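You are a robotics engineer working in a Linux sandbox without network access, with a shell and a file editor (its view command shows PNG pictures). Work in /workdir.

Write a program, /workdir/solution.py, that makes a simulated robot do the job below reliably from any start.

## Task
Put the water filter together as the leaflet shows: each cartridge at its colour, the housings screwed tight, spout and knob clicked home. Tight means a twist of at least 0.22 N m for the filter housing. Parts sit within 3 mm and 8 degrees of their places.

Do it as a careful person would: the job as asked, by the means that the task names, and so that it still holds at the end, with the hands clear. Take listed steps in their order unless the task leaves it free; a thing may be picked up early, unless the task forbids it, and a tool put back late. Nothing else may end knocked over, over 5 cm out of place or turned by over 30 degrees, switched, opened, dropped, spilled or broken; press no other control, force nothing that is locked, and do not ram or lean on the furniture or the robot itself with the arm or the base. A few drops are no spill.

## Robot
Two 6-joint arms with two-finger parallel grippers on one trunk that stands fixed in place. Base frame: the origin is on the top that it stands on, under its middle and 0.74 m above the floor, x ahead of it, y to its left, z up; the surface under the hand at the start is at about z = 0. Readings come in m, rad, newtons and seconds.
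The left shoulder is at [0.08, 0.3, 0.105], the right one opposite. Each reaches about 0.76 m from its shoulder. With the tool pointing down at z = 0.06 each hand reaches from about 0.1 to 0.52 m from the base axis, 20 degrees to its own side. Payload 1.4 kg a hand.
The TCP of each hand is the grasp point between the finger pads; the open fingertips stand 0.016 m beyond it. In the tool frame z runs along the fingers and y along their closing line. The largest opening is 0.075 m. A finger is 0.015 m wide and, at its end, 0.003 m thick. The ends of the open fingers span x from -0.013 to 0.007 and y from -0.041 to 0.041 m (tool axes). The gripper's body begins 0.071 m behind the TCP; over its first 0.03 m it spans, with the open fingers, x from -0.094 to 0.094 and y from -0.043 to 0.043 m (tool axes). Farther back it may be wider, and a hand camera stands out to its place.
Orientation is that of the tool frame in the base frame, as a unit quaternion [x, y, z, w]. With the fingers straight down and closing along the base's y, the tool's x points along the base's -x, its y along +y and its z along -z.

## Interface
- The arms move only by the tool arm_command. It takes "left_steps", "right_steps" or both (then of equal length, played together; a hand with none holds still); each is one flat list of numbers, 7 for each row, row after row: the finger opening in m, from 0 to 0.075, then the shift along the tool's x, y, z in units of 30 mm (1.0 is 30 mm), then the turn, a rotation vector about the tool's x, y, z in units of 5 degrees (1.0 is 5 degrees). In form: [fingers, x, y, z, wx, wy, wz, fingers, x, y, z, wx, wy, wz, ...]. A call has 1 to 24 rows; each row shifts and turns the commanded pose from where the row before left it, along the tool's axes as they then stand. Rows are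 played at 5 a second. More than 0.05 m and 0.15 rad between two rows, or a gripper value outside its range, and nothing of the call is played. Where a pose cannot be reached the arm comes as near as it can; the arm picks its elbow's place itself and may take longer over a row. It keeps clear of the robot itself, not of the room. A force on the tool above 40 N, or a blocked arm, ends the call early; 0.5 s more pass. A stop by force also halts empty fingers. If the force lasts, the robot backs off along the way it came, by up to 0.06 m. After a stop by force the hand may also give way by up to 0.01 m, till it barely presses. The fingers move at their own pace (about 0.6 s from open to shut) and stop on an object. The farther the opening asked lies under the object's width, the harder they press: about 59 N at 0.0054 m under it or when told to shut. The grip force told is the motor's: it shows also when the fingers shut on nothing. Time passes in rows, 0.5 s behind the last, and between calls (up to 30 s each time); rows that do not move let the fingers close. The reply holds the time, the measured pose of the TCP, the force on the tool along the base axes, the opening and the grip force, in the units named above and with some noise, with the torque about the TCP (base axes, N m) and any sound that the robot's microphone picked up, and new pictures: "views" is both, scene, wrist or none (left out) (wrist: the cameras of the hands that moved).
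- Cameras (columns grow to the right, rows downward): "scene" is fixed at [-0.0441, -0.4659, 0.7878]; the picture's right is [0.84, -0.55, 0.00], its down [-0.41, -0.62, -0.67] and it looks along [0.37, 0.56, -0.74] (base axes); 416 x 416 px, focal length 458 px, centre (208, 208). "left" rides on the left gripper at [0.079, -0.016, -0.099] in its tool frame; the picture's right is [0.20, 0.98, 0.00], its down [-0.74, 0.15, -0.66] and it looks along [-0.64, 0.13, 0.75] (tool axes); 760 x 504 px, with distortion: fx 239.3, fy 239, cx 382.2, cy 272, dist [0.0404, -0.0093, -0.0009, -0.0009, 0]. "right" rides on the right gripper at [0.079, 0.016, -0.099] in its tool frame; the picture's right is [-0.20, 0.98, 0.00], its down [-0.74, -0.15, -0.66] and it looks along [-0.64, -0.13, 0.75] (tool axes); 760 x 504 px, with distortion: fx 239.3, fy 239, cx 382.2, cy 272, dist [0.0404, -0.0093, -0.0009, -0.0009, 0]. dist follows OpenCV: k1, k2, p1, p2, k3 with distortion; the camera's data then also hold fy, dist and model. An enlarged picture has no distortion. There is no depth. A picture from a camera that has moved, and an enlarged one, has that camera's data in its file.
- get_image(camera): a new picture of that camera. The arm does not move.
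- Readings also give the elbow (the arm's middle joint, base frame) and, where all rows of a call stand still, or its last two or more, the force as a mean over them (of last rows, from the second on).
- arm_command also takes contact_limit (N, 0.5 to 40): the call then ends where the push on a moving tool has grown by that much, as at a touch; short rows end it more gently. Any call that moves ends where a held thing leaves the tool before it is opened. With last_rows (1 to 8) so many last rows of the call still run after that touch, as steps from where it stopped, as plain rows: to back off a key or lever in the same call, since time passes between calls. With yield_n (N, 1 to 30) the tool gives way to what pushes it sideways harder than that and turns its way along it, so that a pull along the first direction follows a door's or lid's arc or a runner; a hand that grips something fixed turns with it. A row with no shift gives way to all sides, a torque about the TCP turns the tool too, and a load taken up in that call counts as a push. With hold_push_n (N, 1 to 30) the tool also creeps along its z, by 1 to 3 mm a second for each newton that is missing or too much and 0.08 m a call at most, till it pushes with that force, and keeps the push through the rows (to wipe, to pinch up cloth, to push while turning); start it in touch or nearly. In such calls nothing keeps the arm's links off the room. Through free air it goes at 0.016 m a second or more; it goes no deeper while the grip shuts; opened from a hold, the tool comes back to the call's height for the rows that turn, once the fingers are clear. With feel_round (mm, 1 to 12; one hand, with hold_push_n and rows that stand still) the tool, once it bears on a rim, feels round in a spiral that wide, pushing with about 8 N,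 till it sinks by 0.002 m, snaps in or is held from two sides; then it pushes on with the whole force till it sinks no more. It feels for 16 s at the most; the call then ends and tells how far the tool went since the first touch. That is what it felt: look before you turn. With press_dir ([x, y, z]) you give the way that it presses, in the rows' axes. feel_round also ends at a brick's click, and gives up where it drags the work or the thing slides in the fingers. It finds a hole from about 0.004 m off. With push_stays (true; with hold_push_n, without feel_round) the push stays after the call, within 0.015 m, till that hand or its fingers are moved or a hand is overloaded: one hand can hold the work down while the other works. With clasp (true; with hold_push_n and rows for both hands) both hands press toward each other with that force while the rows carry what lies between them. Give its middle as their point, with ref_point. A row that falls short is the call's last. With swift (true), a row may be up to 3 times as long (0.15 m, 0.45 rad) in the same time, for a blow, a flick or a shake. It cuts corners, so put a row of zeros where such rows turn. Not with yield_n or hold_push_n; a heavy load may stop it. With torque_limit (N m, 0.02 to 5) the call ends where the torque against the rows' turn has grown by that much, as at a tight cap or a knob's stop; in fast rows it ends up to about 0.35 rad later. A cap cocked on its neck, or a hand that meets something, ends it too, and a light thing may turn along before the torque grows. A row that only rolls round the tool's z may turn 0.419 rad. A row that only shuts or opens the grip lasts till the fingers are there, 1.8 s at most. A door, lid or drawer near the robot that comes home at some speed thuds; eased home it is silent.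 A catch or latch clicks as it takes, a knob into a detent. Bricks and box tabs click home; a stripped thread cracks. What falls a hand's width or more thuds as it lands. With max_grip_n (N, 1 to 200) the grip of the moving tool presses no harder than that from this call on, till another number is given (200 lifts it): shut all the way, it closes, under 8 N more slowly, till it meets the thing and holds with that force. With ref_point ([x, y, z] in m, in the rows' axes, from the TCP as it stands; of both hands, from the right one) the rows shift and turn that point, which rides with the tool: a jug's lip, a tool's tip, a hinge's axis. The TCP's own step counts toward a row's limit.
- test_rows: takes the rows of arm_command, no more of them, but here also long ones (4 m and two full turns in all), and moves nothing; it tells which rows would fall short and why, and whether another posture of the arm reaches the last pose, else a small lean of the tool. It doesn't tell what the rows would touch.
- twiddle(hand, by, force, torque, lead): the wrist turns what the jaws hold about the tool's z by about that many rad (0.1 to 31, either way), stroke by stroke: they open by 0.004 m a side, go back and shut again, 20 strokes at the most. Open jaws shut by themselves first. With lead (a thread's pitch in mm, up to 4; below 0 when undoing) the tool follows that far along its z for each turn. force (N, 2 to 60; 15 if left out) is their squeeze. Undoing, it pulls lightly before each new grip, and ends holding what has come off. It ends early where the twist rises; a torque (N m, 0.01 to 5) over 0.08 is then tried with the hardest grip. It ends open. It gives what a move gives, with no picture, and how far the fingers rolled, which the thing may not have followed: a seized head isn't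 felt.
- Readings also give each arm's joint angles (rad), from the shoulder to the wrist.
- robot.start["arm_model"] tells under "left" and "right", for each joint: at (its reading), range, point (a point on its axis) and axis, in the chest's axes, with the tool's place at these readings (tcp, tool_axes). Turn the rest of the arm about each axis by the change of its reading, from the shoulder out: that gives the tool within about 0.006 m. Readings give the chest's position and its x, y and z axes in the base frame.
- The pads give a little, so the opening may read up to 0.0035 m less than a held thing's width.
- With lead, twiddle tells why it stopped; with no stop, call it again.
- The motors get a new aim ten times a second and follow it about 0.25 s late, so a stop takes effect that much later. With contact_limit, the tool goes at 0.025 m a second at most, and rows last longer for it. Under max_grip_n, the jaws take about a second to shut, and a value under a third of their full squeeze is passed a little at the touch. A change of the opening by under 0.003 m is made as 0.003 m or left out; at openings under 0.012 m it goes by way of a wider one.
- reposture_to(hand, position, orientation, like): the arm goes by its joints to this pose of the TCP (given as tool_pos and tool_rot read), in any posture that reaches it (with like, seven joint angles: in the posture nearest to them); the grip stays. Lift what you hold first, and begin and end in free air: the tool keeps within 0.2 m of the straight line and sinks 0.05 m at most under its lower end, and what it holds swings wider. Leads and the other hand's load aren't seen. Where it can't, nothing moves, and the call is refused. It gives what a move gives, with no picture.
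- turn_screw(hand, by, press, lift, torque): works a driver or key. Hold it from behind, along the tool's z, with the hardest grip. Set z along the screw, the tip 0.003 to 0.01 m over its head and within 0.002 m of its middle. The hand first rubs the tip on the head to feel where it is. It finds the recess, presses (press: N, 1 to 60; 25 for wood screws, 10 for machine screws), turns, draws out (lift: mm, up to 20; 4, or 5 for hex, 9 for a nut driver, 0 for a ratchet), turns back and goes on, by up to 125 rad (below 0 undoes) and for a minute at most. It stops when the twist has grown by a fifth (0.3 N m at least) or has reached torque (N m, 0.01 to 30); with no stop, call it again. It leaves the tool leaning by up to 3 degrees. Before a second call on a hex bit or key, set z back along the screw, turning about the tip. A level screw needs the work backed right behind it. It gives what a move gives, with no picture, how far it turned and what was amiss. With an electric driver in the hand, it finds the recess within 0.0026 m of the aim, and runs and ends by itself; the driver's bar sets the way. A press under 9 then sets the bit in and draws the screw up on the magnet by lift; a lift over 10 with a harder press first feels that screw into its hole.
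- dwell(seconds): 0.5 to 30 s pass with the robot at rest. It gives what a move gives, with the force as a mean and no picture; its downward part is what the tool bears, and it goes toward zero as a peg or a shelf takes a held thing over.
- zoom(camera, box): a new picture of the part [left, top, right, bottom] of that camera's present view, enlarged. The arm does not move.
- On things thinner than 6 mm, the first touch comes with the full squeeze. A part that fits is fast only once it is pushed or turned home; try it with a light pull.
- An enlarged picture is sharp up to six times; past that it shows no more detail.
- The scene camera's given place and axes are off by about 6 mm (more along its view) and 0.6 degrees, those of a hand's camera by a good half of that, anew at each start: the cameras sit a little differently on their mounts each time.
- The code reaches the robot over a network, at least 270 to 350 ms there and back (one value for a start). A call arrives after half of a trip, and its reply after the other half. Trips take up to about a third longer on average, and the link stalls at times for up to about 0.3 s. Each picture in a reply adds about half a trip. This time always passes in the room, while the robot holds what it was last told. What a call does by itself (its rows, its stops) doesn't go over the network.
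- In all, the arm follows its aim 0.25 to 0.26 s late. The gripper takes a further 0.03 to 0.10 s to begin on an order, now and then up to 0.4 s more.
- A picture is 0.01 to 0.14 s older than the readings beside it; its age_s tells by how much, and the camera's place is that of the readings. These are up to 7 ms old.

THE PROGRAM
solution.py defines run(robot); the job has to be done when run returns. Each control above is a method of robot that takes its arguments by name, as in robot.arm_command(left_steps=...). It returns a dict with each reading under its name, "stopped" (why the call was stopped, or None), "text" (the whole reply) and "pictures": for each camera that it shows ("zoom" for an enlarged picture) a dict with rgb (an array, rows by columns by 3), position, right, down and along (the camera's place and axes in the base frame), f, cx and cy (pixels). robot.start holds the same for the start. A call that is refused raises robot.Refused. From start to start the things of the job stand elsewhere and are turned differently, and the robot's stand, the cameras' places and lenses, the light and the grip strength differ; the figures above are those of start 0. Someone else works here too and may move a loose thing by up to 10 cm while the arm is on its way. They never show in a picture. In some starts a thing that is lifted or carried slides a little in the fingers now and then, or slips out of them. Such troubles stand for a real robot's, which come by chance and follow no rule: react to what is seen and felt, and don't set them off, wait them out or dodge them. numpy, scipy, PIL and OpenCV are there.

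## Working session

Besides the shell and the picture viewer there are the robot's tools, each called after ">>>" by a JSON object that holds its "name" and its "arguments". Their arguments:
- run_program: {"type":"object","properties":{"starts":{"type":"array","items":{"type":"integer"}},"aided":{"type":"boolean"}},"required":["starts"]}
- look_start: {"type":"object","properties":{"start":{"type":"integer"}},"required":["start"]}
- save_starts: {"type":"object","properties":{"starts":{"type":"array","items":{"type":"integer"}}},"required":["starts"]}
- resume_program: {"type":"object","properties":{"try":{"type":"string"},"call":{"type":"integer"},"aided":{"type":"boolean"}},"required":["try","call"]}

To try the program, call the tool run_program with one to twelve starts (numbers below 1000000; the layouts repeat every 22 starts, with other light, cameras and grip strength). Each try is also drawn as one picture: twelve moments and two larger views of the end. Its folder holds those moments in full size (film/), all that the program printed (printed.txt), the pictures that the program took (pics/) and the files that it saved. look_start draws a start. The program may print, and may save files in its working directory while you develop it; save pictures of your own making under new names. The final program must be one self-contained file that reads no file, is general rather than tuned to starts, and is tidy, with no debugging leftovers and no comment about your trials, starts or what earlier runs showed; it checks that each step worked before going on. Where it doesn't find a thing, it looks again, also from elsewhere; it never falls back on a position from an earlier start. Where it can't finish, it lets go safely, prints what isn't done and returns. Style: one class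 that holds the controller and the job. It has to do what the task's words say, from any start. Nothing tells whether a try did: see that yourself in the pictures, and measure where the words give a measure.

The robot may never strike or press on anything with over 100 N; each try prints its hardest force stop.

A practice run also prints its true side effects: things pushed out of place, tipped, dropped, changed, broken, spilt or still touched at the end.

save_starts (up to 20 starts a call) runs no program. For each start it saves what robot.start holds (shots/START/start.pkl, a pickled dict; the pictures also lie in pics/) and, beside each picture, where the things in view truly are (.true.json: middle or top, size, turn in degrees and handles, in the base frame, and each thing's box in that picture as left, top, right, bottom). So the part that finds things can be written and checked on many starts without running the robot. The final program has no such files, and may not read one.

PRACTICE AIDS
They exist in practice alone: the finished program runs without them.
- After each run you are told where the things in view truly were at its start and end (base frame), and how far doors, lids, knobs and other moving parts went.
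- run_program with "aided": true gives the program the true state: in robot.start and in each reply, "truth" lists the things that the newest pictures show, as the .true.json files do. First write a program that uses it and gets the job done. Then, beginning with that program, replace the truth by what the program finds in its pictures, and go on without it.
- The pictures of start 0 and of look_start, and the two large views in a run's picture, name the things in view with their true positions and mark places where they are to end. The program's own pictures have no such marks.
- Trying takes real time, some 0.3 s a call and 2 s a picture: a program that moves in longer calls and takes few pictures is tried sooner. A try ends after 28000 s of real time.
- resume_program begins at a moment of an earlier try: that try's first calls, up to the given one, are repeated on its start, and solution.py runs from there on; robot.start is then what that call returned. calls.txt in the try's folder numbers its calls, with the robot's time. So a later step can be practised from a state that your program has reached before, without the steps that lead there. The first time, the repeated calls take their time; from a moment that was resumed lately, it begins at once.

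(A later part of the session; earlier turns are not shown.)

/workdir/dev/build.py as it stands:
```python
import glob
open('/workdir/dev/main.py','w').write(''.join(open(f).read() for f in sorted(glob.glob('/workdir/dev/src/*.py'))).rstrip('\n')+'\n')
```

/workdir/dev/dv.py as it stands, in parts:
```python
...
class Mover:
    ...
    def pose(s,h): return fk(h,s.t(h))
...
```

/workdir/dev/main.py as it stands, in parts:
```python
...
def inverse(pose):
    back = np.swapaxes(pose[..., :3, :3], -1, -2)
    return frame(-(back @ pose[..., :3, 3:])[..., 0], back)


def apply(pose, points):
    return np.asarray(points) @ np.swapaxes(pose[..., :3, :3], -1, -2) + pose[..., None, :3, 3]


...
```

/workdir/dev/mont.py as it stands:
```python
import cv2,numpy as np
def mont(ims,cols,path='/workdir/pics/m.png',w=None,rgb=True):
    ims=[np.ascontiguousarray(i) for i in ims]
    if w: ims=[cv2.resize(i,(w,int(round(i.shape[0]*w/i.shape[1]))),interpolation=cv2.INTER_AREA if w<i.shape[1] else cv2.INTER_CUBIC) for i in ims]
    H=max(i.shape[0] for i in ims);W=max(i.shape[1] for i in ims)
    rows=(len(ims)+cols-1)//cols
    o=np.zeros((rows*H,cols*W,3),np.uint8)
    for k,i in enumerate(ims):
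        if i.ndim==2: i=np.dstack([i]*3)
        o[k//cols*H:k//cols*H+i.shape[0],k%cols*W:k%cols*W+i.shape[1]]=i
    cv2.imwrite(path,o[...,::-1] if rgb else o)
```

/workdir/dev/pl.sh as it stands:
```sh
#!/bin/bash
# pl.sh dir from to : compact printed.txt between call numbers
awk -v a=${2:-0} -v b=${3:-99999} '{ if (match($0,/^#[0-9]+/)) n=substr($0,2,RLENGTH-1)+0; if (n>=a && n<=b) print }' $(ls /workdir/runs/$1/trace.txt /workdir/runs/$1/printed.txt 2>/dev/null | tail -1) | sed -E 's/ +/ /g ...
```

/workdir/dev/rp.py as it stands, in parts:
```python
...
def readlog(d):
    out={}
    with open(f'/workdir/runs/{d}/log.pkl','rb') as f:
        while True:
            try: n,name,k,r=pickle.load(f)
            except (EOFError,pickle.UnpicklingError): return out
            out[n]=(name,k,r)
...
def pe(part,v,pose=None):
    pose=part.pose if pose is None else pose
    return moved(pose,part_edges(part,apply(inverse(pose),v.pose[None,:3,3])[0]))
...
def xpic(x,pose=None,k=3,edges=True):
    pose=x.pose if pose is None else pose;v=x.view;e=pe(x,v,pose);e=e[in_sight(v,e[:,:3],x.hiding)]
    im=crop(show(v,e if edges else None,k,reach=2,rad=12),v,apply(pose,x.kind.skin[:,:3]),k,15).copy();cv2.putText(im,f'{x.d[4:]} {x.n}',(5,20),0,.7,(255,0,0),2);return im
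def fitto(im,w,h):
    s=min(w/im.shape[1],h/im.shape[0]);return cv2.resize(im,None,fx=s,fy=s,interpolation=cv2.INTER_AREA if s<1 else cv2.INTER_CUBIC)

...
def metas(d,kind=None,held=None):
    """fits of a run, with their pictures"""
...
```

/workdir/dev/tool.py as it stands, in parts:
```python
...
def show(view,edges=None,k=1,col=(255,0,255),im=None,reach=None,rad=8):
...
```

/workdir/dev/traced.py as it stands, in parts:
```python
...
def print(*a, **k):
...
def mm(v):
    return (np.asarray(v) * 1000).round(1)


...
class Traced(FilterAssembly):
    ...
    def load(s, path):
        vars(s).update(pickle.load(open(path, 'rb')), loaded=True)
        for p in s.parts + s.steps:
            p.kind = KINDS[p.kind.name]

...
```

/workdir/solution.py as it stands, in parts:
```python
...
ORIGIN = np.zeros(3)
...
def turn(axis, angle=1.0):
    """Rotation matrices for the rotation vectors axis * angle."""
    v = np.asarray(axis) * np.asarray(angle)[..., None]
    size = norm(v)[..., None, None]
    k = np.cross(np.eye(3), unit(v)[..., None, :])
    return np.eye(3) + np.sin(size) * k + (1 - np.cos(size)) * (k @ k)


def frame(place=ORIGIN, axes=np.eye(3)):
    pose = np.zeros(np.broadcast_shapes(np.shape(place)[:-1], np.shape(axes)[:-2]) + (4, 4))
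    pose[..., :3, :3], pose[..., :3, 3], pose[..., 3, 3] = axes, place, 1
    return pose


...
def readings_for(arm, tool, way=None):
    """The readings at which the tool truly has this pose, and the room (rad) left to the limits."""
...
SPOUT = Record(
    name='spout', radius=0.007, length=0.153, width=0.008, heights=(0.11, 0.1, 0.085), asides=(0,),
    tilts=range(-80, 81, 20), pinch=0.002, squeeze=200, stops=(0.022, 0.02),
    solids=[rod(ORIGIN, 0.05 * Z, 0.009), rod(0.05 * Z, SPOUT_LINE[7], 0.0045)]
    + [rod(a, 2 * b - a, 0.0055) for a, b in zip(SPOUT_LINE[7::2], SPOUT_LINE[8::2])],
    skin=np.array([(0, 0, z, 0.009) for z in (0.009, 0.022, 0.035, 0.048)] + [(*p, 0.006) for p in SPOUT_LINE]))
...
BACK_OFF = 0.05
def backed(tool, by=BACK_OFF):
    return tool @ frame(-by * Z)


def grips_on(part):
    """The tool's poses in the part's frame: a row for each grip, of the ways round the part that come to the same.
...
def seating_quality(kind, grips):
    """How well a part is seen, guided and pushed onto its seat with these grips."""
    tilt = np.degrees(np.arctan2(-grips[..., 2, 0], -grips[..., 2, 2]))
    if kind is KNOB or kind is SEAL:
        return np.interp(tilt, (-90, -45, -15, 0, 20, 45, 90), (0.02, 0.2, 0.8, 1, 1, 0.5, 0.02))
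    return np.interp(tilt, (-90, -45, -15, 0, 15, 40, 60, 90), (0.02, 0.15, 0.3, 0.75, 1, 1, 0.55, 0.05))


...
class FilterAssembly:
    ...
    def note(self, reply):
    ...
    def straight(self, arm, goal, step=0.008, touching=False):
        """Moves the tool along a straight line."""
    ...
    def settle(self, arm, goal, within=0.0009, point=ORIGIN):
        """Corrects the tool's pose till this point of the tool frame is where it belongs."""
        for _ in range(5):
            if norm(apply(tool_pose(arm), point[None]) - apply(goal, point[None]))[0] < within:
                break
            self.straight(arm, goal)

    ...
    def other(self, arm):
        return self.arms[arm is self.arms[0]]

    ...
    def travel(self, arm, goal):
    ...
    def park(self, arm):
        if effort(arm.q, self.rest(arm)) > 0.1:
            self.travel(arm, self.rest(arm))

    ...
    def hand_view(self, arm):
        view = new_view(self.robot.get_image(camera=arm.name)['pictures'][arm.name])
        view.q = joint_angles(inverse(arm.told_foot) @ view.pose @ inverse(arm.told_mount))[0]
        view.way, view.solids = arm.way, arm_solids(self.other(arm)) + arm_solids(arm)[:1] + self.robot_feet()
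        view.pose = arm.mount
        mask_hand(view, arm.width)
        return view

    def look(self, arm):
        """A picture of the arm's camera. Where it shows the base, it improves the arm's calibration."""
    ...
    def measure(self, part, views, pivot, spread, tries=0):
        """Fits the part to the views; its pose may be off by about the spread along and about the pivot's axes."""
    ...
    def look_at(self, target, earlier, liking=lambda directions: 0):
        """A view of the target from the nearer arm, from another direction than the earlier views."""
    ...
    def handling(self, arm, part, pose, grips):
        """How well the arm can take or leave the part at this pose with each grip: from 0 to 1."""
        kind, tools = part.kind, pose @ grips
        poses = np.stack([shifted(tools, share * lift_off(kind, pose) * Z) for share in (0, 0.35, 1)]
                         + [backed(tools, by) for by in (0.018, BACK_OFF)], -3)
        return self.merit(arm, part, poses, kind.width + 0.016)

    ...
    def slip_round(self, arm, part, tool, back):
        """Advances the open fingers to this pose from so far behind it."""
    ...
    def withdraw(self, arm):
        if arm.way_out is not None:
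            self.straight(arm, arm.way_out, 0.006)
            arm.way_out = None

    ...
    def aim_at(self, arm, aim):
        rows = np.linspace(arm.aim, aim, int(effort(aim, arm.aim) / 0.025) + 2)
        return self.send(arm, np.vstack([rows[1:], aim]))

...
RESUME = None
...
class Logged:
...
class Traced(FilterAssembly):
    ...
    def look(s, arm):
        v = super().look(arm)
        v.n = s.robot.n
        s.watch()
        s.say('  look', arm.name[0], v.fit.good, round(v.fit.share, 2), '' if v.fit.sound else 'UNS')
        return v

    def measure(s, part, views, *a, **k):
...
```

View /workdir/pics/m.png

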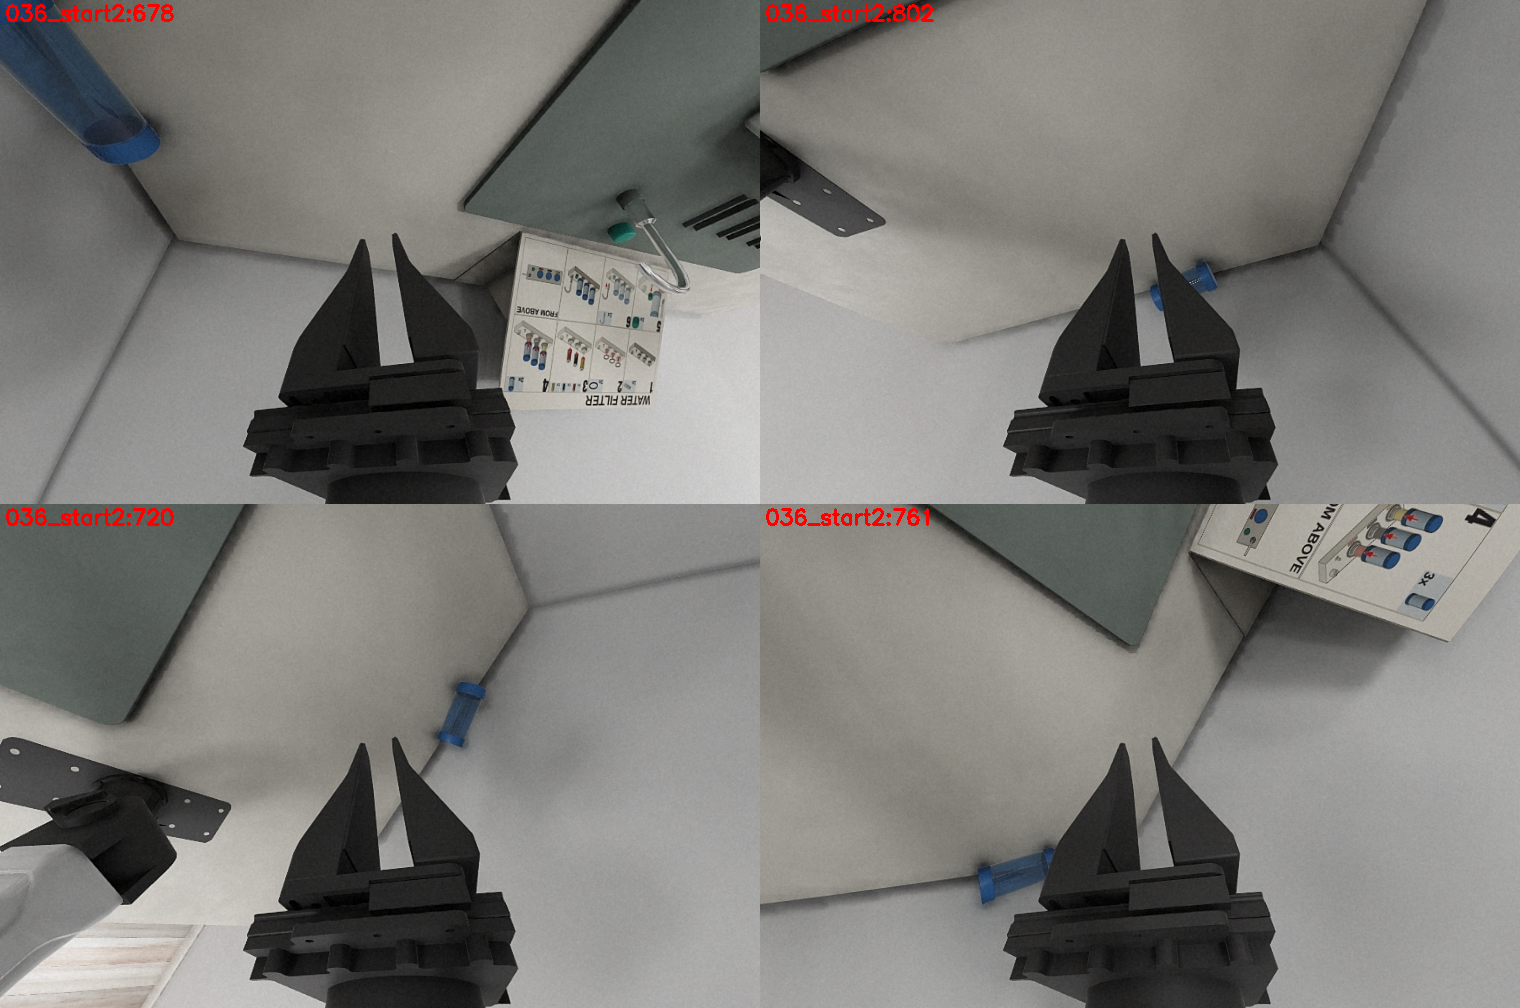

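```bash
cd /workdir/dev; cat > y5.py <<'E'
from rp import *
for d in sys.argv[1:]:
    log=readlog(d);print('==',d)
    ns=sorted(int(re.findall(r'state(\d+)',f)[0]) for f in glob.glob(f'/workdir/runs/{d}/state*.pkl'))
    M={}
    with open(f'/workdir/runs/{d}/fits.meta','rb') as h:
        while True:
            try: x=pickle.load(h)
            except Exception: break
            if x.kind=='spout': M.setdefault(x.n,[]).append(x)
    by=None
    for n,(name,k,r) in log.items():
        for t in r.get('truth',[]) if r['pictures'] else []:
            if t['name']=='water filter base': by=t['yaw']+90
        if n in M:
            T=[t for t in r.get('truth',[]) if 'spout' in t['name']]
            for x in M[n]:
                e=apply(inverse(x.pose),x.views[-1].pose[None,:3,3])[0]
                print(n,'held' if x.held else 'rest',x.sound,'yaw %.1f'%math.degrees(math.atan2(x.pose[1,0],x.pose[0,0])),'old %.1f'%math.degrees(math.atan2(x.old[1,0],x.old[0,0])),'true',[(round(t['yaw']-by,1),t.get('tilt')) for t in T],'z',mm(x.pose[2,3]),'eye',mm(e).round())
E
python y5.py 036_start14 036_start9 036_start12 036_start13 035_start5 035_start8 2>&1 | cut -c1-150
```

```text
== 036_start14
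45 rest True yaw -89.8 old -90.0 true [(-90.0, 4)] z 12.1 eye [ 413. -518. 1111.]
775 rest True yaw -87.7 old -89.8 true [(-90.0, 4)] z 12.6 eye [-175.   -8.   95.]
784 held True yaw -86.8 old -87.8 true [(-90.0, 5)] z 34.7 eye [-126.  -14.   68.]
786 held True yaw -89.9 old -89.7 true [(-93.0, 1)] z 34.9 eye [-127.  -15.   68.]
796 rest True yaw -93.7 old -90.0 true [(-92.0, 3)] z 10.4 eye [-143. -107.  102.]
802 rest True yaw -85.2 old -93.7 true [(-92.0, 3)] z 10.2 eye [159. -48. 178.]
808 rest True yaw -83.8 old -85.2 true [(-92.0, 3)] z 11.6 eye [-179.   -9.  104.]
819 held True yaw -83.9 old -83.8 true [(-93.0, 3)] z 39.1 eye [-128.  -17.   86.]
821 held True yaw -89.9 old -89.6 true [(-98.0, 2)] z 34.4 eye [-128.  -18.   86.]
826 held True yaw 0.4 old -0.5 true [(-9.0, 3)] z 40.9 eye [-128.  -16.   85.]
843 rest True yaw -15.6 old 0.0 true [(-8.0, 2)] z 9.4 eye [  21. -170.   50.]
846 rest True yaw -8.3 old -15.6 true [(-8.0, 2)] z 10.7 eye [ -40. -165.   43.]
849 rest True yaw -8.5 old -8.3 true [(-8.0, 2)] z 9.2 eye [ -18. -169.   47.]
859 held True yaw -4.6 old -8.8 true [(-2.0, 1)] z 34.6 eye [ -29. -119.   40.]
862 held True yaw -89.9 old -89.4 true [(-88.0, 3)] z 75.0 eye [ -28. -120.   42.]
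867 held True yaw -92.3 old -90.0 true [(-87.0, 1)] z 67.5 eye [ -22. -120.   40.]
902 rest True yaw -84.9 old -90.0 true [(-83.0, 0)] z 44.9 eye [ -35. -161.   48.]
== 036_start9
41 rest True yaw -89.0 old -90.0 true [(-90.0, 4)] z 12.2 eye [ 244. -582.  863.]
717 rest True yaw -74.4 old -89.0 true [(-90.0, 4)] z 11.6 eye [148. -60. 174.]
723 rest True yaw -100.6 old -74.4 true [(-90.0, 4)] z 11.5 eye [-138.  -85.  176.]
729 rest True yaw -89.8 old -100.6 true [(-90.0, 4)] z 11.0 eye [157. -45. 172.]
732 rest True yaw -81.2 old -89.8 true [(-90.0, 4)] z 11.1 eye [154. -39. 173.]
735 rest True yaw -59.9 old -81.2 true [(-90.0, 4)] z 10.1 eye [141. -72. 175.]
741 rest True yaw -90.4 old -59.9 true [(-90.0, 4)] z 8.9 eye [-141. -102.  167.]
747 rest True yaw -89.6 old -90.4 true [(-90.0, 4)] z 9.5 eye [173. -11. 161.]
750 rest True yaw -89.5 old -89.6 true [(-90.0, 4)] z 8.7 eye [162. -15. 170.]
758 held True yaw -89.7 old -89.5 true [(-90.0, 4)] z 36.9 eye [128. -15. 133.]
760 held True yaw -90.8 old -90.1 true [(-94.0, 1)] z 78.0 eye [125. -22. 145.]
767 held True yaw -89.9 old -90.2 true [(-94.0, 1)] z 66.7 eye [125. -22. 146.]
780 rest True yaw -94.1 old -90.0 true [(-94.0, 0)] z 47.6 eye [159. -16. 175.]
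== 036_start12
43 rest True yaw -90.3 old -90.0 true [(-90.0, 4)] z 12.1 eye [ 408. -646.  672.]
959 rest True yaw -90.1 old -90.3 true [(-90.0, 4)] z 10.8 eye [155. -18. 173.]
970 held True yaw -90.8 old -90.1 true [(-90.0, 4)] z 37.6 eye [119. -16. 136.]
972 held True yaw -89.7 old -90.0 true [(-90.0, 1)] z 74.4 eye [119. -16. 134.]
977 held True yaw -89.7 old -89.8 true [(-90.0, 0)] z 67.7 eye [119. -16. 134.]
995 rest True yaw -89.7 old -90.0 true [(-90.0, 0)] z 47.6 eye [152. -18. 167.]
== 036_start13
39 rest True yaw -88.6 old -90.0 true [(-90.0, 4)] z 12.4 eye [ 265. -561.  874.]
674 rest True yaw -90.1 old -88.6 true [(-90.0, 4)] z 11.4 eye [160. -18. 176.]
680 held True yaw -90.9 old -90.3 true [(-90.0, 4)] z 38.9 eye [126. -19. 138.]
682 held True yaw -90.1 old -90.2 true [(-90.0, 0)] z 74.6 eye [127. -19. 137.]
687 held True yaw -90.1 old -90.0 true [(-90.0, 0)] z 67.6 eye [128. -19. 137.]
699 rest True yaw -89.7 old -90.0 true [(-90.0, 0)] z 47.9 eye [160. -19. 172.]
== 035_start5
44 rest True yaw -90.5 old -90.0 true [(-90.0, 4)] z 11.9 eye [-1228.  -630.   568.]
807 rest True yaw -90.4 old -90.5 true [(-90.0, 4)] z 10.0 eye [155. -12. 172.]
815 held True yaw -90.0 old -90.5 true [(-89.0, 3)] z 38.3 eye [125. -11. 134.]
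818 held True yaw -89.4 old -89.7 true [(-90.0, 1)] z 73.6 eye [126. -12. 134.]
825 held True yaw -89.3 old -89.9 true [(-90.0, 1)] z 70.2 eye [126. -13. 134.]
838 rest True yaw -91.0 old -90.0 true [(-91.0, 0)] z 47.7 eye [157. -14. 164.]
== 035_start8
46 rest True yaw -91.2 old -90.0 true [(-90.0, 4)] z 12.6 eye [ 251. -421.  870.]
605 rest True yaw -90.5 old -91.2 true [(-90.0, 4)] z 11.8 eye [143. -13. 170.]
614 held True yaw -90.6 old -90.3 true [(-90.0, 4)] z 39.8 eye [114.  -9. 133.]
616 held True yaw -90.2 old -90.0 true [(-90.0, 1)] z 75.3 eye [114.  -9. 133.]
623 held True yaw -90.7 old -90.1 true [(-90.0, 1)] z 65.8 eye [115.  -8. 133.]
640 rest True yaw -89.0 old -90.0 true [(-89.0, 0)] z 48.0 eye [147. -11. 168.]
643 rest True yaw -89.1 old -90.0 true [(-89.0, 0)] z 47.7 eye [ 66. -52. 322.]
```

```bash
cd /workdir/dev; ./pl.sh 036_start14 775 910 | grep -v "look\|stroke\|twist" | head -80
```

```text
 chrome spout n1 71 0.67 0.67/0.60 [149.1 -159.1 12.6] ax [8. -90. 996.] moved [-1.1 -0.7 0.5] ERR [-0.2 -0. 1.7] tilt 5.2/4
#782 1733s shut 7.8 59.4
 inspect H0 [30, 21, 23] 0.73 of 59 [146.3 -155.5 34.8] ax [37. -112. 993.] moved [0.8 -0.1 -0.1] ERR [1.9 -0.1 1.9] tilt 6.8/5
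 inspect H0 [29, 21, 22] 0.66 of 59 [147.6 -157.9 35.4] ax [10. -18. 1000.] moved [0. -0.8 -0.3] ERR [1.4 -1.3 1.8] tilt 1.2/1
#786 1741s set down at [150. -160. 10.] [0. 0. 1.]
#788 1748s lower 8.0 [147.4 -161.8 18.2] ax [2. 2. 1000.]
#790 1751s press 2.5 [149.7 -158.8 10.9] ax [3. -3. 1000.] [0.3, 0.4, 4.3] CLICK
#793 1756s === step 10 chrome spout try 2
#794 1756s take chrome spout [150. -160. 10.] ax [0. 0. 1000.] left tilt 60 at [-1.1 -0.6 101.9]
 chrome spout n1 54 0.58 0.58/0.60 [150.2 -160.4 10.4] ax [-6. -59. 998.] moved [-0.3 -4.9 0.2] ERR [-1.2 -0.9 -0.5] tilt 3.4/3
#796 1760s === step 10 chrome spout try 3
#797 1760s take chrome spout [150.2 -160.4 10.4] ax [-6. -59. 998.] right tilt 40 at [0.5 -0. 112.2]
 chrome spout n1 73 0.70 0.70/0.60 [150.6 -159.2 10.2] ax [0. -53. 999.] moved [0.9 1.6 -0.1] ERR [4. 0.8 -0.4] tilt 3.0/3
#802 1784s === step 10 chrome spout try 4
#803 1784s take chrome spout [150.6 -159.2 10.2] ax [0. -53. 999.] left tilt 60 at [-1.2 0. 101.9]
 chrome spout n1 58 0.62 0.62/0.60 [149.6 -159.9 11.6] ax [-12. -84. 996.] moved [-1.9 -3.1 1.2] ERR [2.8 -2.3 -0.1] tilt 4.9/3
#817 1822s shut 7.8 60.0
 inspect H0 [44, 38, 28] 0.80 of 66 [149.7 -159.5 39.3] ax [-0. -90. 996.] moved [-0.4 -0.6 -0. ] ERR [2.8 -3.3 0.4] tilt 5.2/3
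 inspect H0 [44, 36, 32] 0.74 of 66 [148.9 -156. 34.5] ax [10. -17. 1000.] moved [0.2 -0.7 -0.4] ERR [3.8 -4.3 0. ] tilt 1.2/2
#821 1831s set down at [150. -160. 10.] [0. 0. 1.]
#822 1836s lower 8.0 [152.7 -166.6 26.1] ax [-14. 19. 1000.]
Setback: the spout met something on its way down.
#822 1836s === recover
 inspect H0 [21, 18, 10] 0.62 of 66 [147.8 -164.1 41.3] ax [7. 7. 1000.] moved [-0.2 0.1 0.1] ERR [3.3 4.6 0.1] tilt 0.5/3
#826 1848s set down at [150. -160. 10.] [0. 0. 1.]
#832 1860s lower 8.0 [150.3 -160.3 16.4] ax [-2. 6. 1000.]
#834 1863s press 2.5 [151.1 -159.3 12.1] ax [-4. 4. 1000.] [0.8, -1.8, 3.0] CLICK
#837 1869s === step 10 chrome spout try 6
#838 1869s take chrome spout [150. -160. 10.] ax [0. 0. 1000.] right tilt 80 at [-0. -1.8 101.3]
 chrome spout n1 72 0.72 0.72/0.60 [149.3 -161.1 9.4] ax [55. -29. 998.] moved [3.5 -3.3 -0.7] ERR [-0.5 -6.2 -1.5] tilt 3.5/2
#843 1889s === step 10 chrome spout try 7
#844 1889s take chrome spout [149.3 -161.1 9.4] ax [55. -29. 998.] right tilt 80 at [-0. -1.8 101.3]
 chrome spout n1 78 0.74 0.74/0.60 [150.2 -163.8 10.7] ax [54. 13. 998.] moved [0.8 0.5 1.3] ERR [1.1 -1.9 0.1] tilt 3.2/2
#846 1897s === step 10 chrome spout try 8
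#847 1897s take chrome spout [150.2 -163.8 10.7] ax [54. 13. 998.] right tilt 80 at [-0. -1.8 101.3]
 chrome spout n1 84 0.83 0.83/0.60 [149. -163.8 9.2] ax [57. 28. 998.] moved [-1. 1.2 -1.5] ERR [0.2 -0.8 -1.4] tilt 3.6/2
#857 1920s shut 8.0 59.6
 inspect H0 [42, 34, 34] 0.79 of 62 [147.7 -165.3 35.1] ax [59. 37. 998.] moved [-0.4 -0. 0.4] ERR [-0.8 -2.7 -2.7] tilt 4.0/1
 inspect H2 [19, 8, 19] 0.66 of 64 [24.1 -142.1 75.4] ax [-11. 32. 999.] moved [1.3 -0.1 -0.2] ERR [-2.1 2.4 1.3] tilt 1.9/3
#866 1944s lower 22.0 [20.3 -138.3 67.8] ax [1. -0. 1000.]
 inspect H0 [21, 15, 9] 0.63 of 63 [17.6 -138.2 68.1] ax [20. -7. 1000.] moved [-1.3 -0.3 0.2] ERR [-5. 1.3 0.9] tilt 1.2/1
#873 1955s lower 20.0 [21.6 -136.6 66.2] ax [-2. -10. 1000.]
#875 1958s press 2.5 [25.3 -134.7 62.7] ax [-19. -24. 1000.] [0.1, 1.5, 2.6] 
#877 1961s lower 19.7 [21.8 -139. 65.1] ax [-1. 12. 1000.]
#879 1965s press 2.5 [25.4 -133.6 63. ] ax [-18. -24. 1000.] [1.4, -0.3, 1.6] 
#884 1971s lower 20.0 [19.6 -135.4 65.8] ax [2. -4. 1000.]
#886 1974s press 2.5 [25.5 -134.8 62.6] ax [-19. -14. 1000.] [0.0, 0.6, 2.7] 
#891 1981s lower 19.6 [19.4 -137.4 64.7] ax [1. -2. 1000.]
#893 1984s press 2.5 [17.8 -137.5 52.3] ax [5. 14. 1000.] [1.4, -0.3, -0.7] 
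#894 1986s press 7 [19.3 -137.3 48.3] ax [9. 10. 1000.] [-1.1, -0.7, 8.5] 
#895 1988s press 12 [20.4 -140.2 45.5] ax [3. 22. 1000.] [-0.8, -0.4, 16.3] 
#896 1989s press 16 [20.3 -142.8 44.3] ax [0. 28. 1000.] [-0.2, -0.6, 20.3] 
 #897 heard: snap
#897 1990s press 19 [21.5 -146.1 42.8] ax [-2. 42. 999.] [-0.6, 1.6, 22.7] CLICK
#898 1992s press 22 [22.1 -147.8 43.8] ax [-6. 46. 999.] [-1.3, -0.9, 26.9] CLICK
 chrome spout n1 46 0.51 0.51/0.60 [20.1 -137.7 44.9] ax [5. -8. 1000.] moved [0.5 -0.4 -1.1] ERR [-0.9 -0.3 -1.3] tilt 0.5/0
#902 1999s === step 10 chrome spout try 9
The filter is put together.
#905 2008s end; cpu 289
```

```bash
cd /workdir/dev; cat tool.py | head -60; cat > y6.py <<'E'
from rp import *
ims=[]
for a in sys.argv[1:]:
    d,ns=a.split(':');ns=[int(n) for n in ns.split(',')]
    for x in metas(d,'spout'):
        if x.n in ns: ims.append(fitto(xpic(x,k=4),390,520))
mont(ims,4)
E
python y6.py 036_start9:717,723,735,750,760,767 036_start14:802,808,819,843,862,867
```

```text
"""development helpers"""
import sys,pickle,time,json,copy,glob,os
sys.path.insert(0,'/workdir/dev')
from main import *
from dv import Log,load
from mont import mont
np.set_printoptions(precision=4,suppress=True,linewidth=170)
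def mm(v): return (np.asarray(v)*1000).round(1)
def show(view,edges=None,k=1,col=(255,0,255),im=None,reach=None,rad=8):
    if im is None:
        im=np.clip(view.image,0,255).astype(np.uint8).copy()
        im=cv2.resize(im,None,fx=k,fy=k,interpolation=cv2.INTER_CUBIC)
        fr=cv2.resize(view.free,None,fx=k,fy=k,interpolation=cv2.INTER_NEAREST)
        cv2.drawContours(im,cv2.findContours(fr,cv2.RETR_LIST,cv2.CHAIN_APPROX_SIMPLE)[0],-1,(255,160,0),1)
    if edges is not None and len(edges):
        good=np.zeros(len(edges),bool)
        if reach: off,_,f=trace(view,edges,reach);good=f&(abs(off)<reach/2)
        for p,g in zip(project(view,edges[:,:3]),good):
            if abs(p).max()<3000: cv2.circle(im,tuple(np.rint(((p+.5)*k-.5)*8).astype(int)),rad,(0,255,0) if g else col,-1,cv2.LINE_AA,3)
    return im
class Replay:
    """answers with a given start and pictures"""
    Refused=KeyError
    def __init__(s,start): s.start=start
    def get_image(s,camera): return s.start
def shot(i):
    r=pickle.load(open(f'/workdir/shots/{i}/start.pkl','rb'));T={}
    for c in ('scene','left','right'):
        for t in json.load(open(f'/workdir/shots/{i}/pics/000_{c}.true.json'))['things']: T[(t['name'],tuple(t['centre']))]=t
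    return r,list(T.values())
def dump(job,path):
    r=job.robot;job.robot=None
    try: pickle.dump(job,open(path,'wb'))
    finally: job.robot=r
def restore(robot,path):
    j=pickle.load(open(path,'rb'));j.robot=robot;j.note(robot.start);return relink(j)
def plate(v,o,ex,ey,ur,vr,res,step=5,gain=1.0):
    """rectified picture, u to the right and v up, in mm from o, with a grid"""
    us=np.arange(ur[0],ur[1],res);vs=np.arange(vr[1],vr[0],-res)
    P=np.asarray(o)+(us[None,:,None]*ex+vs[:,None,None]*ey)/1000
    im=np.clip(sample(v.image,project(v,P))*gain,0,255).astype(np.uint8).copy();ov=im.copy()
    for u in range(int(math.ceil(ur[0]/step))*step,int(ur[1]),step):
        x=int(round((u-ur[0])/res));cv2.line(ov,(x,0),(x,im.shape[0]),(255,0,0) if u%(2*step)==0 else (255,255,0),1)
    for w in range(int(math.ceil(vr[0]/step))*step,int(vr[1]),step):
        y=int(round((vr[1]-w)/res));cv2.line(ov,(0,y),(im.shape[1],y),(255,0,0) if w%(2*step)==0 else (255,255,0),1)
    im=cv2.addWeighted(im,.7,ov,.3,0)
    for u in range(int(math.ceil(ur[0]/step/2))*step*2,int(ur[1]),2*step): cv2.putText(im,str(u),(int((u-ur[0])/res)+2,12),0,.4,(255,0,255),1)
    for w in range(int(math.ceil(vr[0]/step/2))*step*2,int(vr[1]),2*step): cv2.putText(im,str(w),(2,int((vr[1]-w)/res)-2),0,.4,(255,0,255),1)
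    return im
def side(v,c,ur,vr,res,**k):
    e=unit((v.pose[:3,3]-c)*[1,1,0]);return plate(v,np.array(c)*[1,1,0],np.cross(Z,e),Z,ur,vr,res,**k)
NAMES={'housing seal':(SEAL,'black'),'sediment cartridge':(CARTRIDGE,'yellow'),'carbon cartridge':(CARTRIDGE,'black'),'ceramic cartridge':(CARTRIDGE,'red'),'filter housing':(HOUSING,'blue'),'flow knob':(KNOB,'teal'),'filter spout':(SPOUT,None)}
def truth_parts(T,b):
    out=[]
    for t in T:
        if t['name'] in NAMES:
            k,c=NAMES[t['name']];ti,ya=np.radians([t.get('tilt',0),t['yaw']]);R=turn(Z,ya)@turn(Y,ti)
            p=np.array(t['centre'])-np.array(b)*[1,1,0]-R@(k.length/2*Z+(0.029*X if k is SPOUT else 0))
            out.append(Record(kind=k,colour=c,pose=frame(p,R),done=False))
    return out
```

View /workdir/pics/m.png

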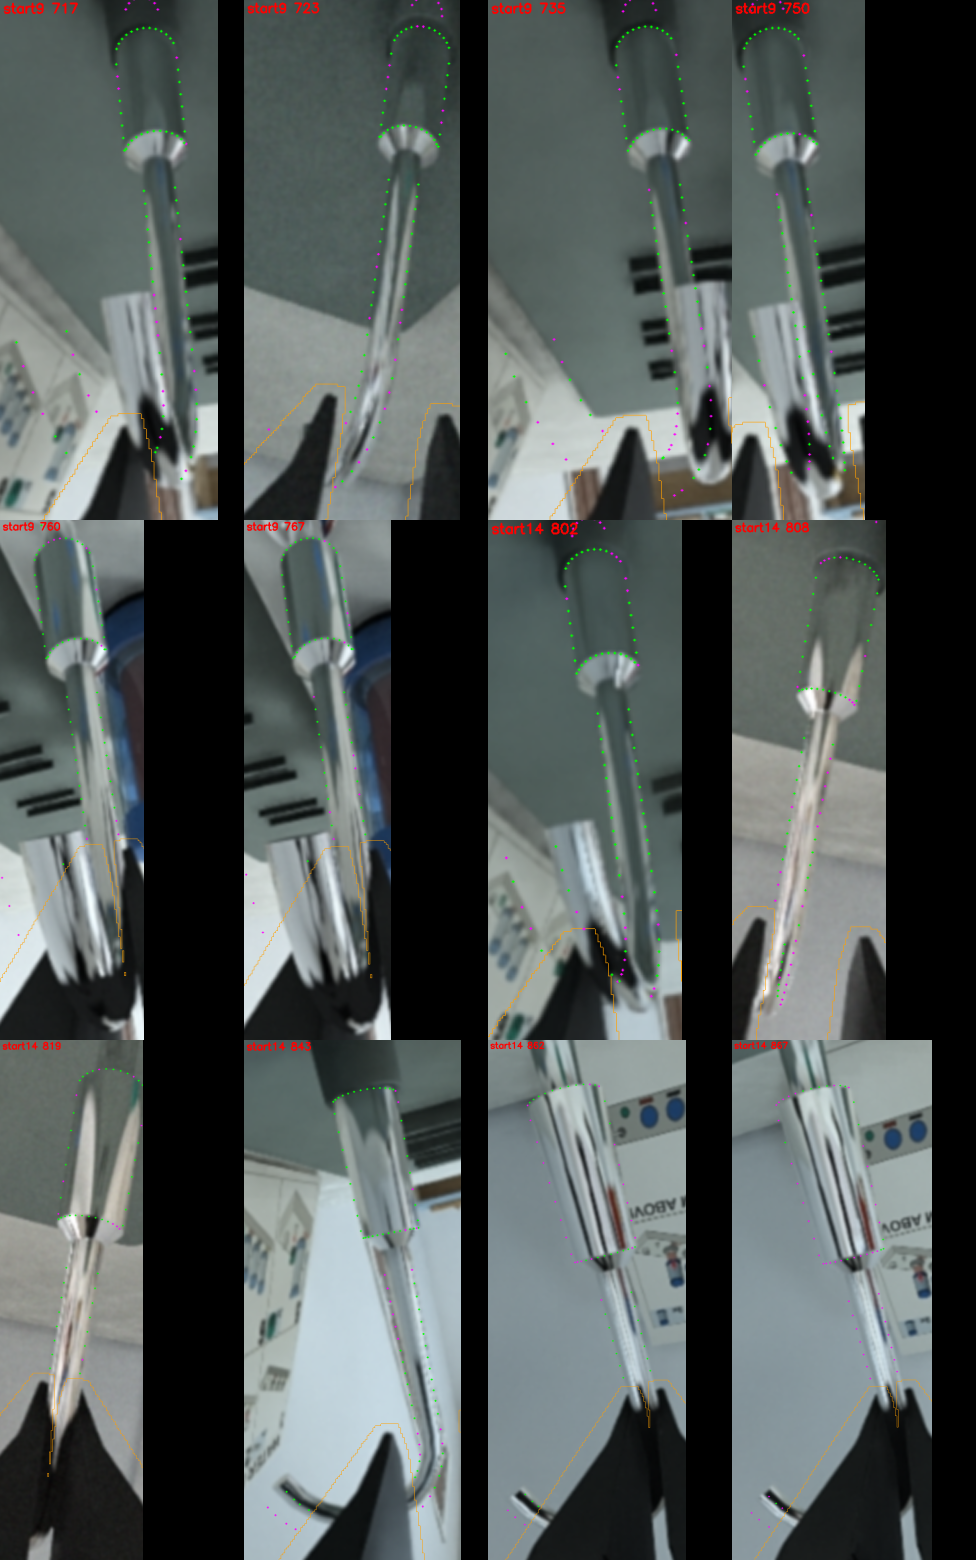

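```bash
cd /workdir/dev; cat > y6.py <<'E'
from rp import *
ims=[]
for a in sys.argv[1:]:
    d,ns=a.split(':');ns=[int(n) for n in ns.split(',')]
    for x in metas(d,'spout'):
        if x.n in ns:
            v=x.view;im=show(v,pe(x,v,x.pose),3,reach=2,rad=10)[:1200,750:1500].copy();cv2.putText(im,f'{x.d[4:]} {x.n}',(5,20),0,.7,(255,0,0),2);ims.append(fitto(im,400,640))
mont(ims,4)
E
python y6.py 036_start9:758,760 036_start12:959,972 036_start13:682,699 035_start5:818,838
```

```text
(no output)
```

View /workdir/pics/m.png

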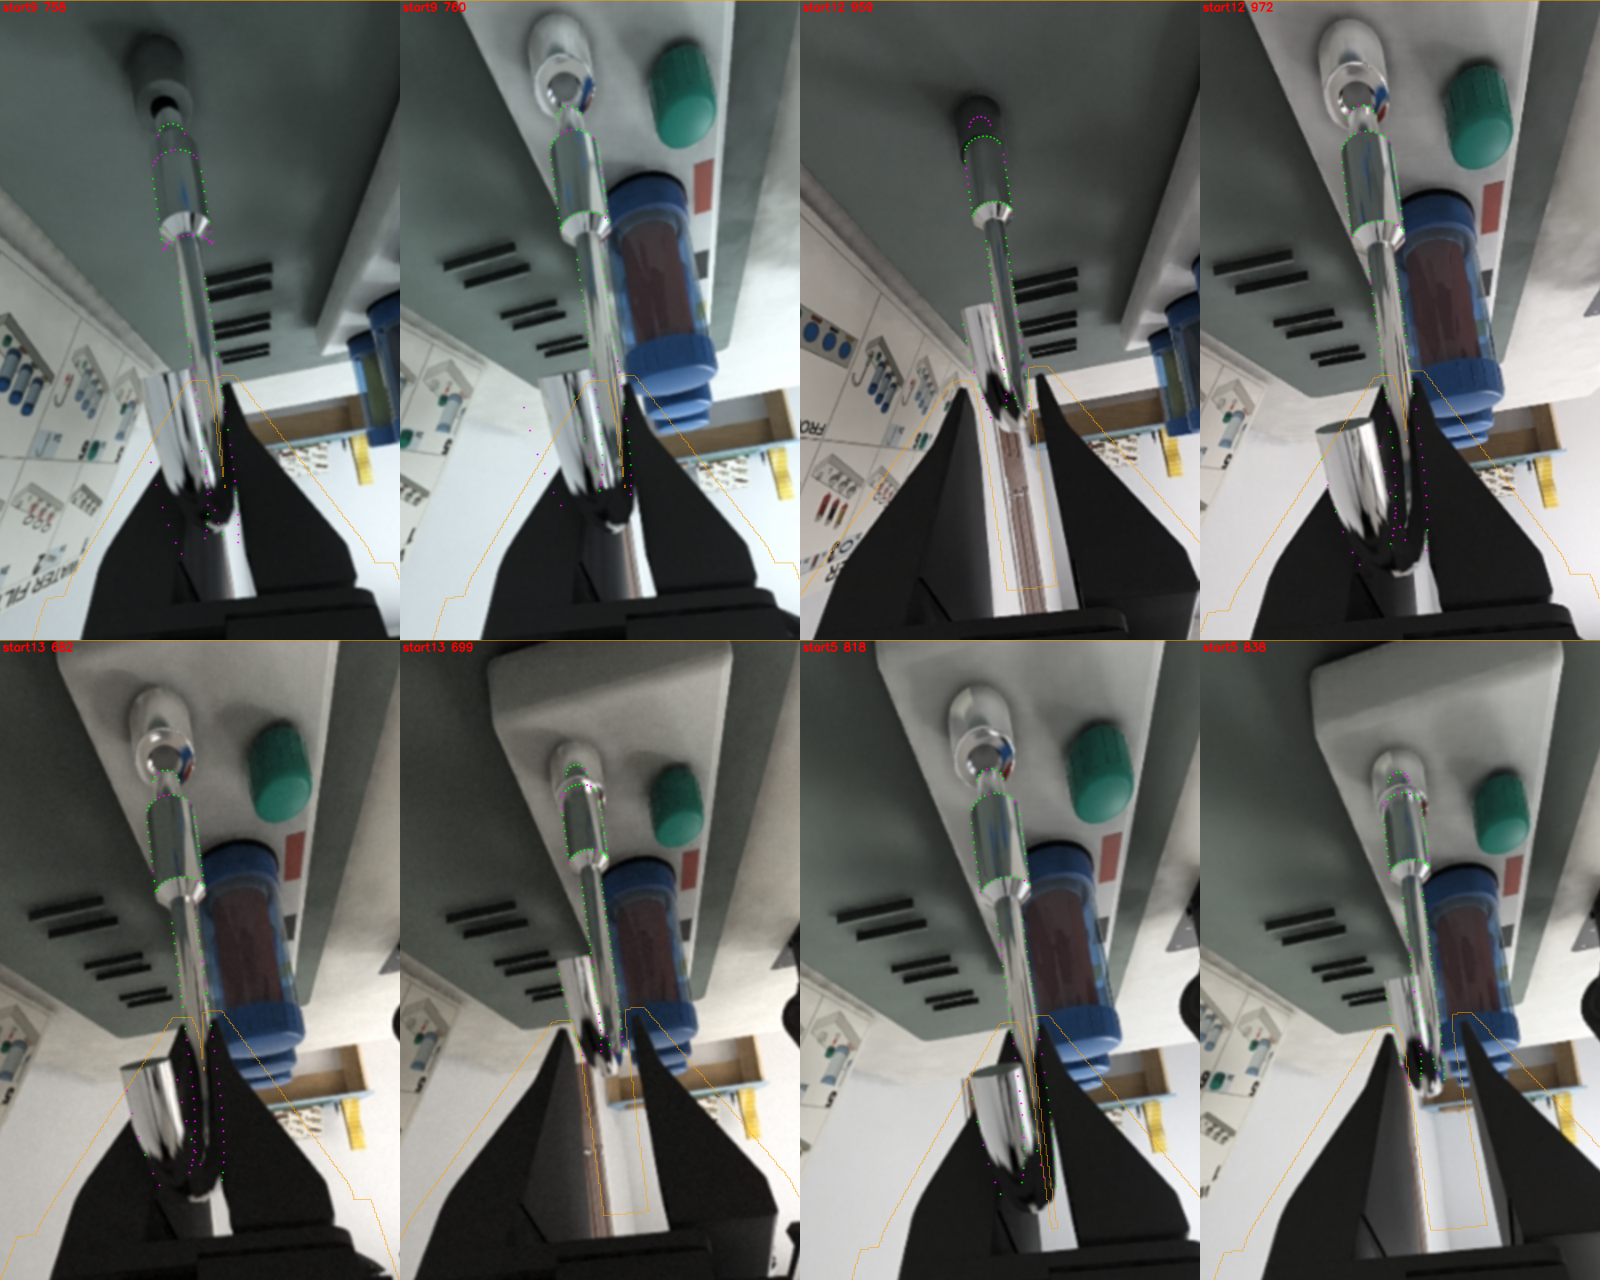

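```bash
cd /workdir/dev; for d in 033_start3 033_start4 033_start6 035_start0 035_start1 035_start5 035_start7 035_start8 036_start11 036_start12 036_start13 036_start14 036_start2 036_start9; do f=../runs/$d/trace.txt; [ -f $f ] || f=../runs/$d/printed.txt; echo "== $d"; awk '/ take /{t=$0} /slipped/{t="SLIP"} /TRUTH/{print "   " $0 " <- " substr(t,1,70)}' $f | sed -E 's/ +/ /g; s/\[ /[/g' | head -8; done; python - <<'E'
import pickle
r=pickle.load(open('/workdir/shots/0/start.pkl','rb'))
for j in r['arm_model']['left']['joints'] if 'joints' in r['arm_model']['left'] else r['arm_model']['left'].items(): print(j)
E
```

```text
== 033_start3
== 033_start4
== 033_start6
== 035_start0
== 035_start1
 #262 605s TRUTH filter housing [136. -422. 56.] 0 -113.0 <- SLIP
== 035_start5
== 035_start7
 #226 514s TRUTH ceramic cartridge [-4. 331. 55.] 0 -58.0 <- SLIP
 #275 622s TRUTH filter housing [11. -454. 27.] 90 -155.0 <- #271 603s take blue housing [29.2 -197.6 36.8] ax [282. -959. -
== 035_start8
== 036_start11
== 036_start12
 #53 180s TRUTH filter housing [-101. -308. 35.] 100 -131.0 <- #44 129s take black seal [134.8 102.8 19. ] ax [0. -0. 1000.] le
 #219 521s TRUTH carbon cartridge [72. 188. 28.] 90 45.0 <- SLIP
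 #382 890s TRUTH filter housing [41. 468. 27.] 90 -66.0 <- SLIP
 #415 986s TRUTH filter housing [-156. -47. 27.] 90 179.0 <- SLIP
 #478 1132s TRUTH filter housing [-175. -289. 27.] 90 89.0 <- SLIP
 #642 1538s TRUTH filter housing [-165. -139. 27.] 90 138.0 <- SLIP
== 036_start13
== 036_start14
== 036_start2
 #9 26s TRUTH filter housing [196. -252. 37.] 90 129.0 <- 
 #567 1321s TRUTH filter housing [-18. -312. 37.] 90 117.0 <- SLIP
 #597 1411s TRUTH filter housing [193. -755. 27.] 90 106.0 <- SLIP
== 036_start9
 #557 1244s TRUTH filter housing [26. -232. 66.] 0 -113.0 <- SLIP
('at', [0.00908, 0.43267, 0.0, 1.31388, 1.40063, 1.56434, 0.0096])
('range', [[-2.58309, 3.01942], [-1.53589, 2.05949], [0.0, 0.0], [0.03491, 3.05433], [-1.53589, 1.53589], [0.03491, 3.10669], [-2.05949, 2.05949]])
('point', [[0.06, 0.3, -0.0409], [0.08, 0.2998, 0.0], [0.08, 0.2998, 0.0], [0.1907, 0.2988, 0.2397], [0.4424, 0.2965, 0.2559], [0.4815, 0.2962, 0.1817], [0.4418, 0.2963, 0.1466]])
('axis', [[0.0, 0.0, -1.0], [0.0091, 1.0, 0.0], [0.0, 0.0, 0.0], [0.0091, 1.0, 0.0], [0.0091, 1.0, 0.0], [0.9999, -0.0091, -0.0056], [0.0057, 0.0064, 1.0]])
('slides', [False, False, False, False, False, False, False])
('tcp', [0.397, 0.2954, 0.0159])
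('tool_axes', [[-1.0, -0.0005, 0.0057], [-0.0006, 1.0, -0.0064], [-0.0057, -0.0064, -1.0]])
```

```bash
cd /workdir/dev; cat mk.py ed.py build.py; ls ../runs/036_start14/state9*; cat > xp2.txt <<'E'


def run(robot):
    job = Traced(Logged(robot, RESUME[1]))
    job.load(f'/workdir/runs/{RESUME[0]}/state{RESUME[1]}.pkl')
    job.note(robot.start)
    part = [p for p in job.parts if p.kind is SPOUT][0]
    def yaw(tag):
        builtins.print(tag, [(t['name'], t['yaw'], t['centre'], t.get('tilt')) for t in job.robot.truth if 'spout' in t['name'] or 'base' in t['name']])
    views = []
    for k in range(4):
        views.append(job.look_at(np.array([.02, -.165, .15]), views))
        yaw('look')
        f = job.measure(part, views, frame(part.pose[:3, 3]), [.001, .001, .002, .01, .01, .15], 12)
        builtins.print('multi', math.degrees(math.atan2(f.pose[1, 0], f.pose[0, 0])), f.share)
    part.pose = f.pose
    grips = grips_on(part)
    takes = np.array([job.handling(a, part, part.pose, grips) * seating_quality(SPOUT, grips) for a in job.arms])
    a, g, w = np.unravel_index(takes.argmax(), takes.shape)
    arm, grip = job.arms[a], grips[g, w]
    builtins.print(arm.name, grip, takes.max())
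    job.park(job.other(arm))
    arm.opening = 0.024
    job.travel(arm, readings_for(arm, backed(part.pose @ grip))[0])
    job.look(arm)
    job.slip_round(arm, part, part.pose @ grip, BACK_OFF)
    job.settle(arm, part.pose @ grip)
    job.grip(arm, 0, 200, 6)
    for ang in (-3, -6, -9, -12):
        job.straight(arm, part.pose @ frame(ORIGIN, turn(Z, math.radians(ang))) @ grip, touching=True)
        builtins.print(ang, job.reply[arm.name + '_ft_torque'], job.reply[arm.name + '_force'], job.reply['heard'] if 'heard' in job.reply else '')
        job.hand_view(arm)
        yaw('turned')
    job.aim_at(arm, arm.q)
    job.grip(arm, 0.024)
    job.withdraw(arm)
    job.hand_view(arm)
    yaw('end')
E
python mk.py 036_start14 902; cat xp2.txt >> ../solution.py; tail -5 ../runs/036_start14/calls.txt
```

```text
"""mk.py [try call]: solution.py = main + harness"""
import sys
exec(open('/workdir/dev/build.py').read())
d=open('/workdir/dev/dbg.txt').read();m=open('/workdir/dev/main.py').read()
open('/workdir/dev/traced.py','w').write(m+d)
if len(sys.argv)>2: d=d.replace('RESUME = None',f'RESUME = ({sys.argv[1]!r}, {sys.argv[2]})')
open('/workdir/solution.py','w').write(m+d)
import glob
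def sub(old,new,count=1):
    hits=[f for f in glob.glob('/workdir/dev/src/*.py') if old in open(f).read()]
    assert len(hits)==1,(len(hits),old[:80])
    s=open(hits[0]).read();assert count==0 or s.count(old)==count,(s.count(old),old[:80]);open(hits[0],'w').write(s.replace(old,new))
def func(name,new):
    """replace a whole function or method"""
    import re
    for f in glob.glob('/workdir/dev/src/*.py'):
        s=open(f).read();m=re.search(r'^( *)(@staticmethod\n *)?def '+name+r'\(',s,re.M)
        if m:
            ind=len(m.group(1));lines=s[m.start():].split('\n');i=2 if m.group(2) else 1
            while i<len(lines) and (not lines[i].strip() or len(lines[i])-len(lines[i].lstrip())>ind): i+=1
            while not lines[i-1].strip(): i-=1
            rest='\n'.join(lines[i:])
            open(f,'w').write(s[:m.start()]+(new.strip('\n')+'\n'+rest if new.strip() else rest.lstrip('\n')));return
    raise KeyError(name)
import atexit;atexit.register(lambda:exec(open('/workdir/dev/build.py').read()))
import glob
open('/workdir/dev/main.py','w').write(''.join(open(f).read() for f in sorted(glob.glob('/workdir/dev/src/*.py'))).rstrip('\n')+'\n')
../runs/036_start14/state902.pkl
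../runs/036_start14/state94.pkl
901 1999.4 s arm_command
902 1999.7 s get_image
903 2000.6 s get_image
904 2004.6 s arm_command
905 2008.0 s arm_command
```

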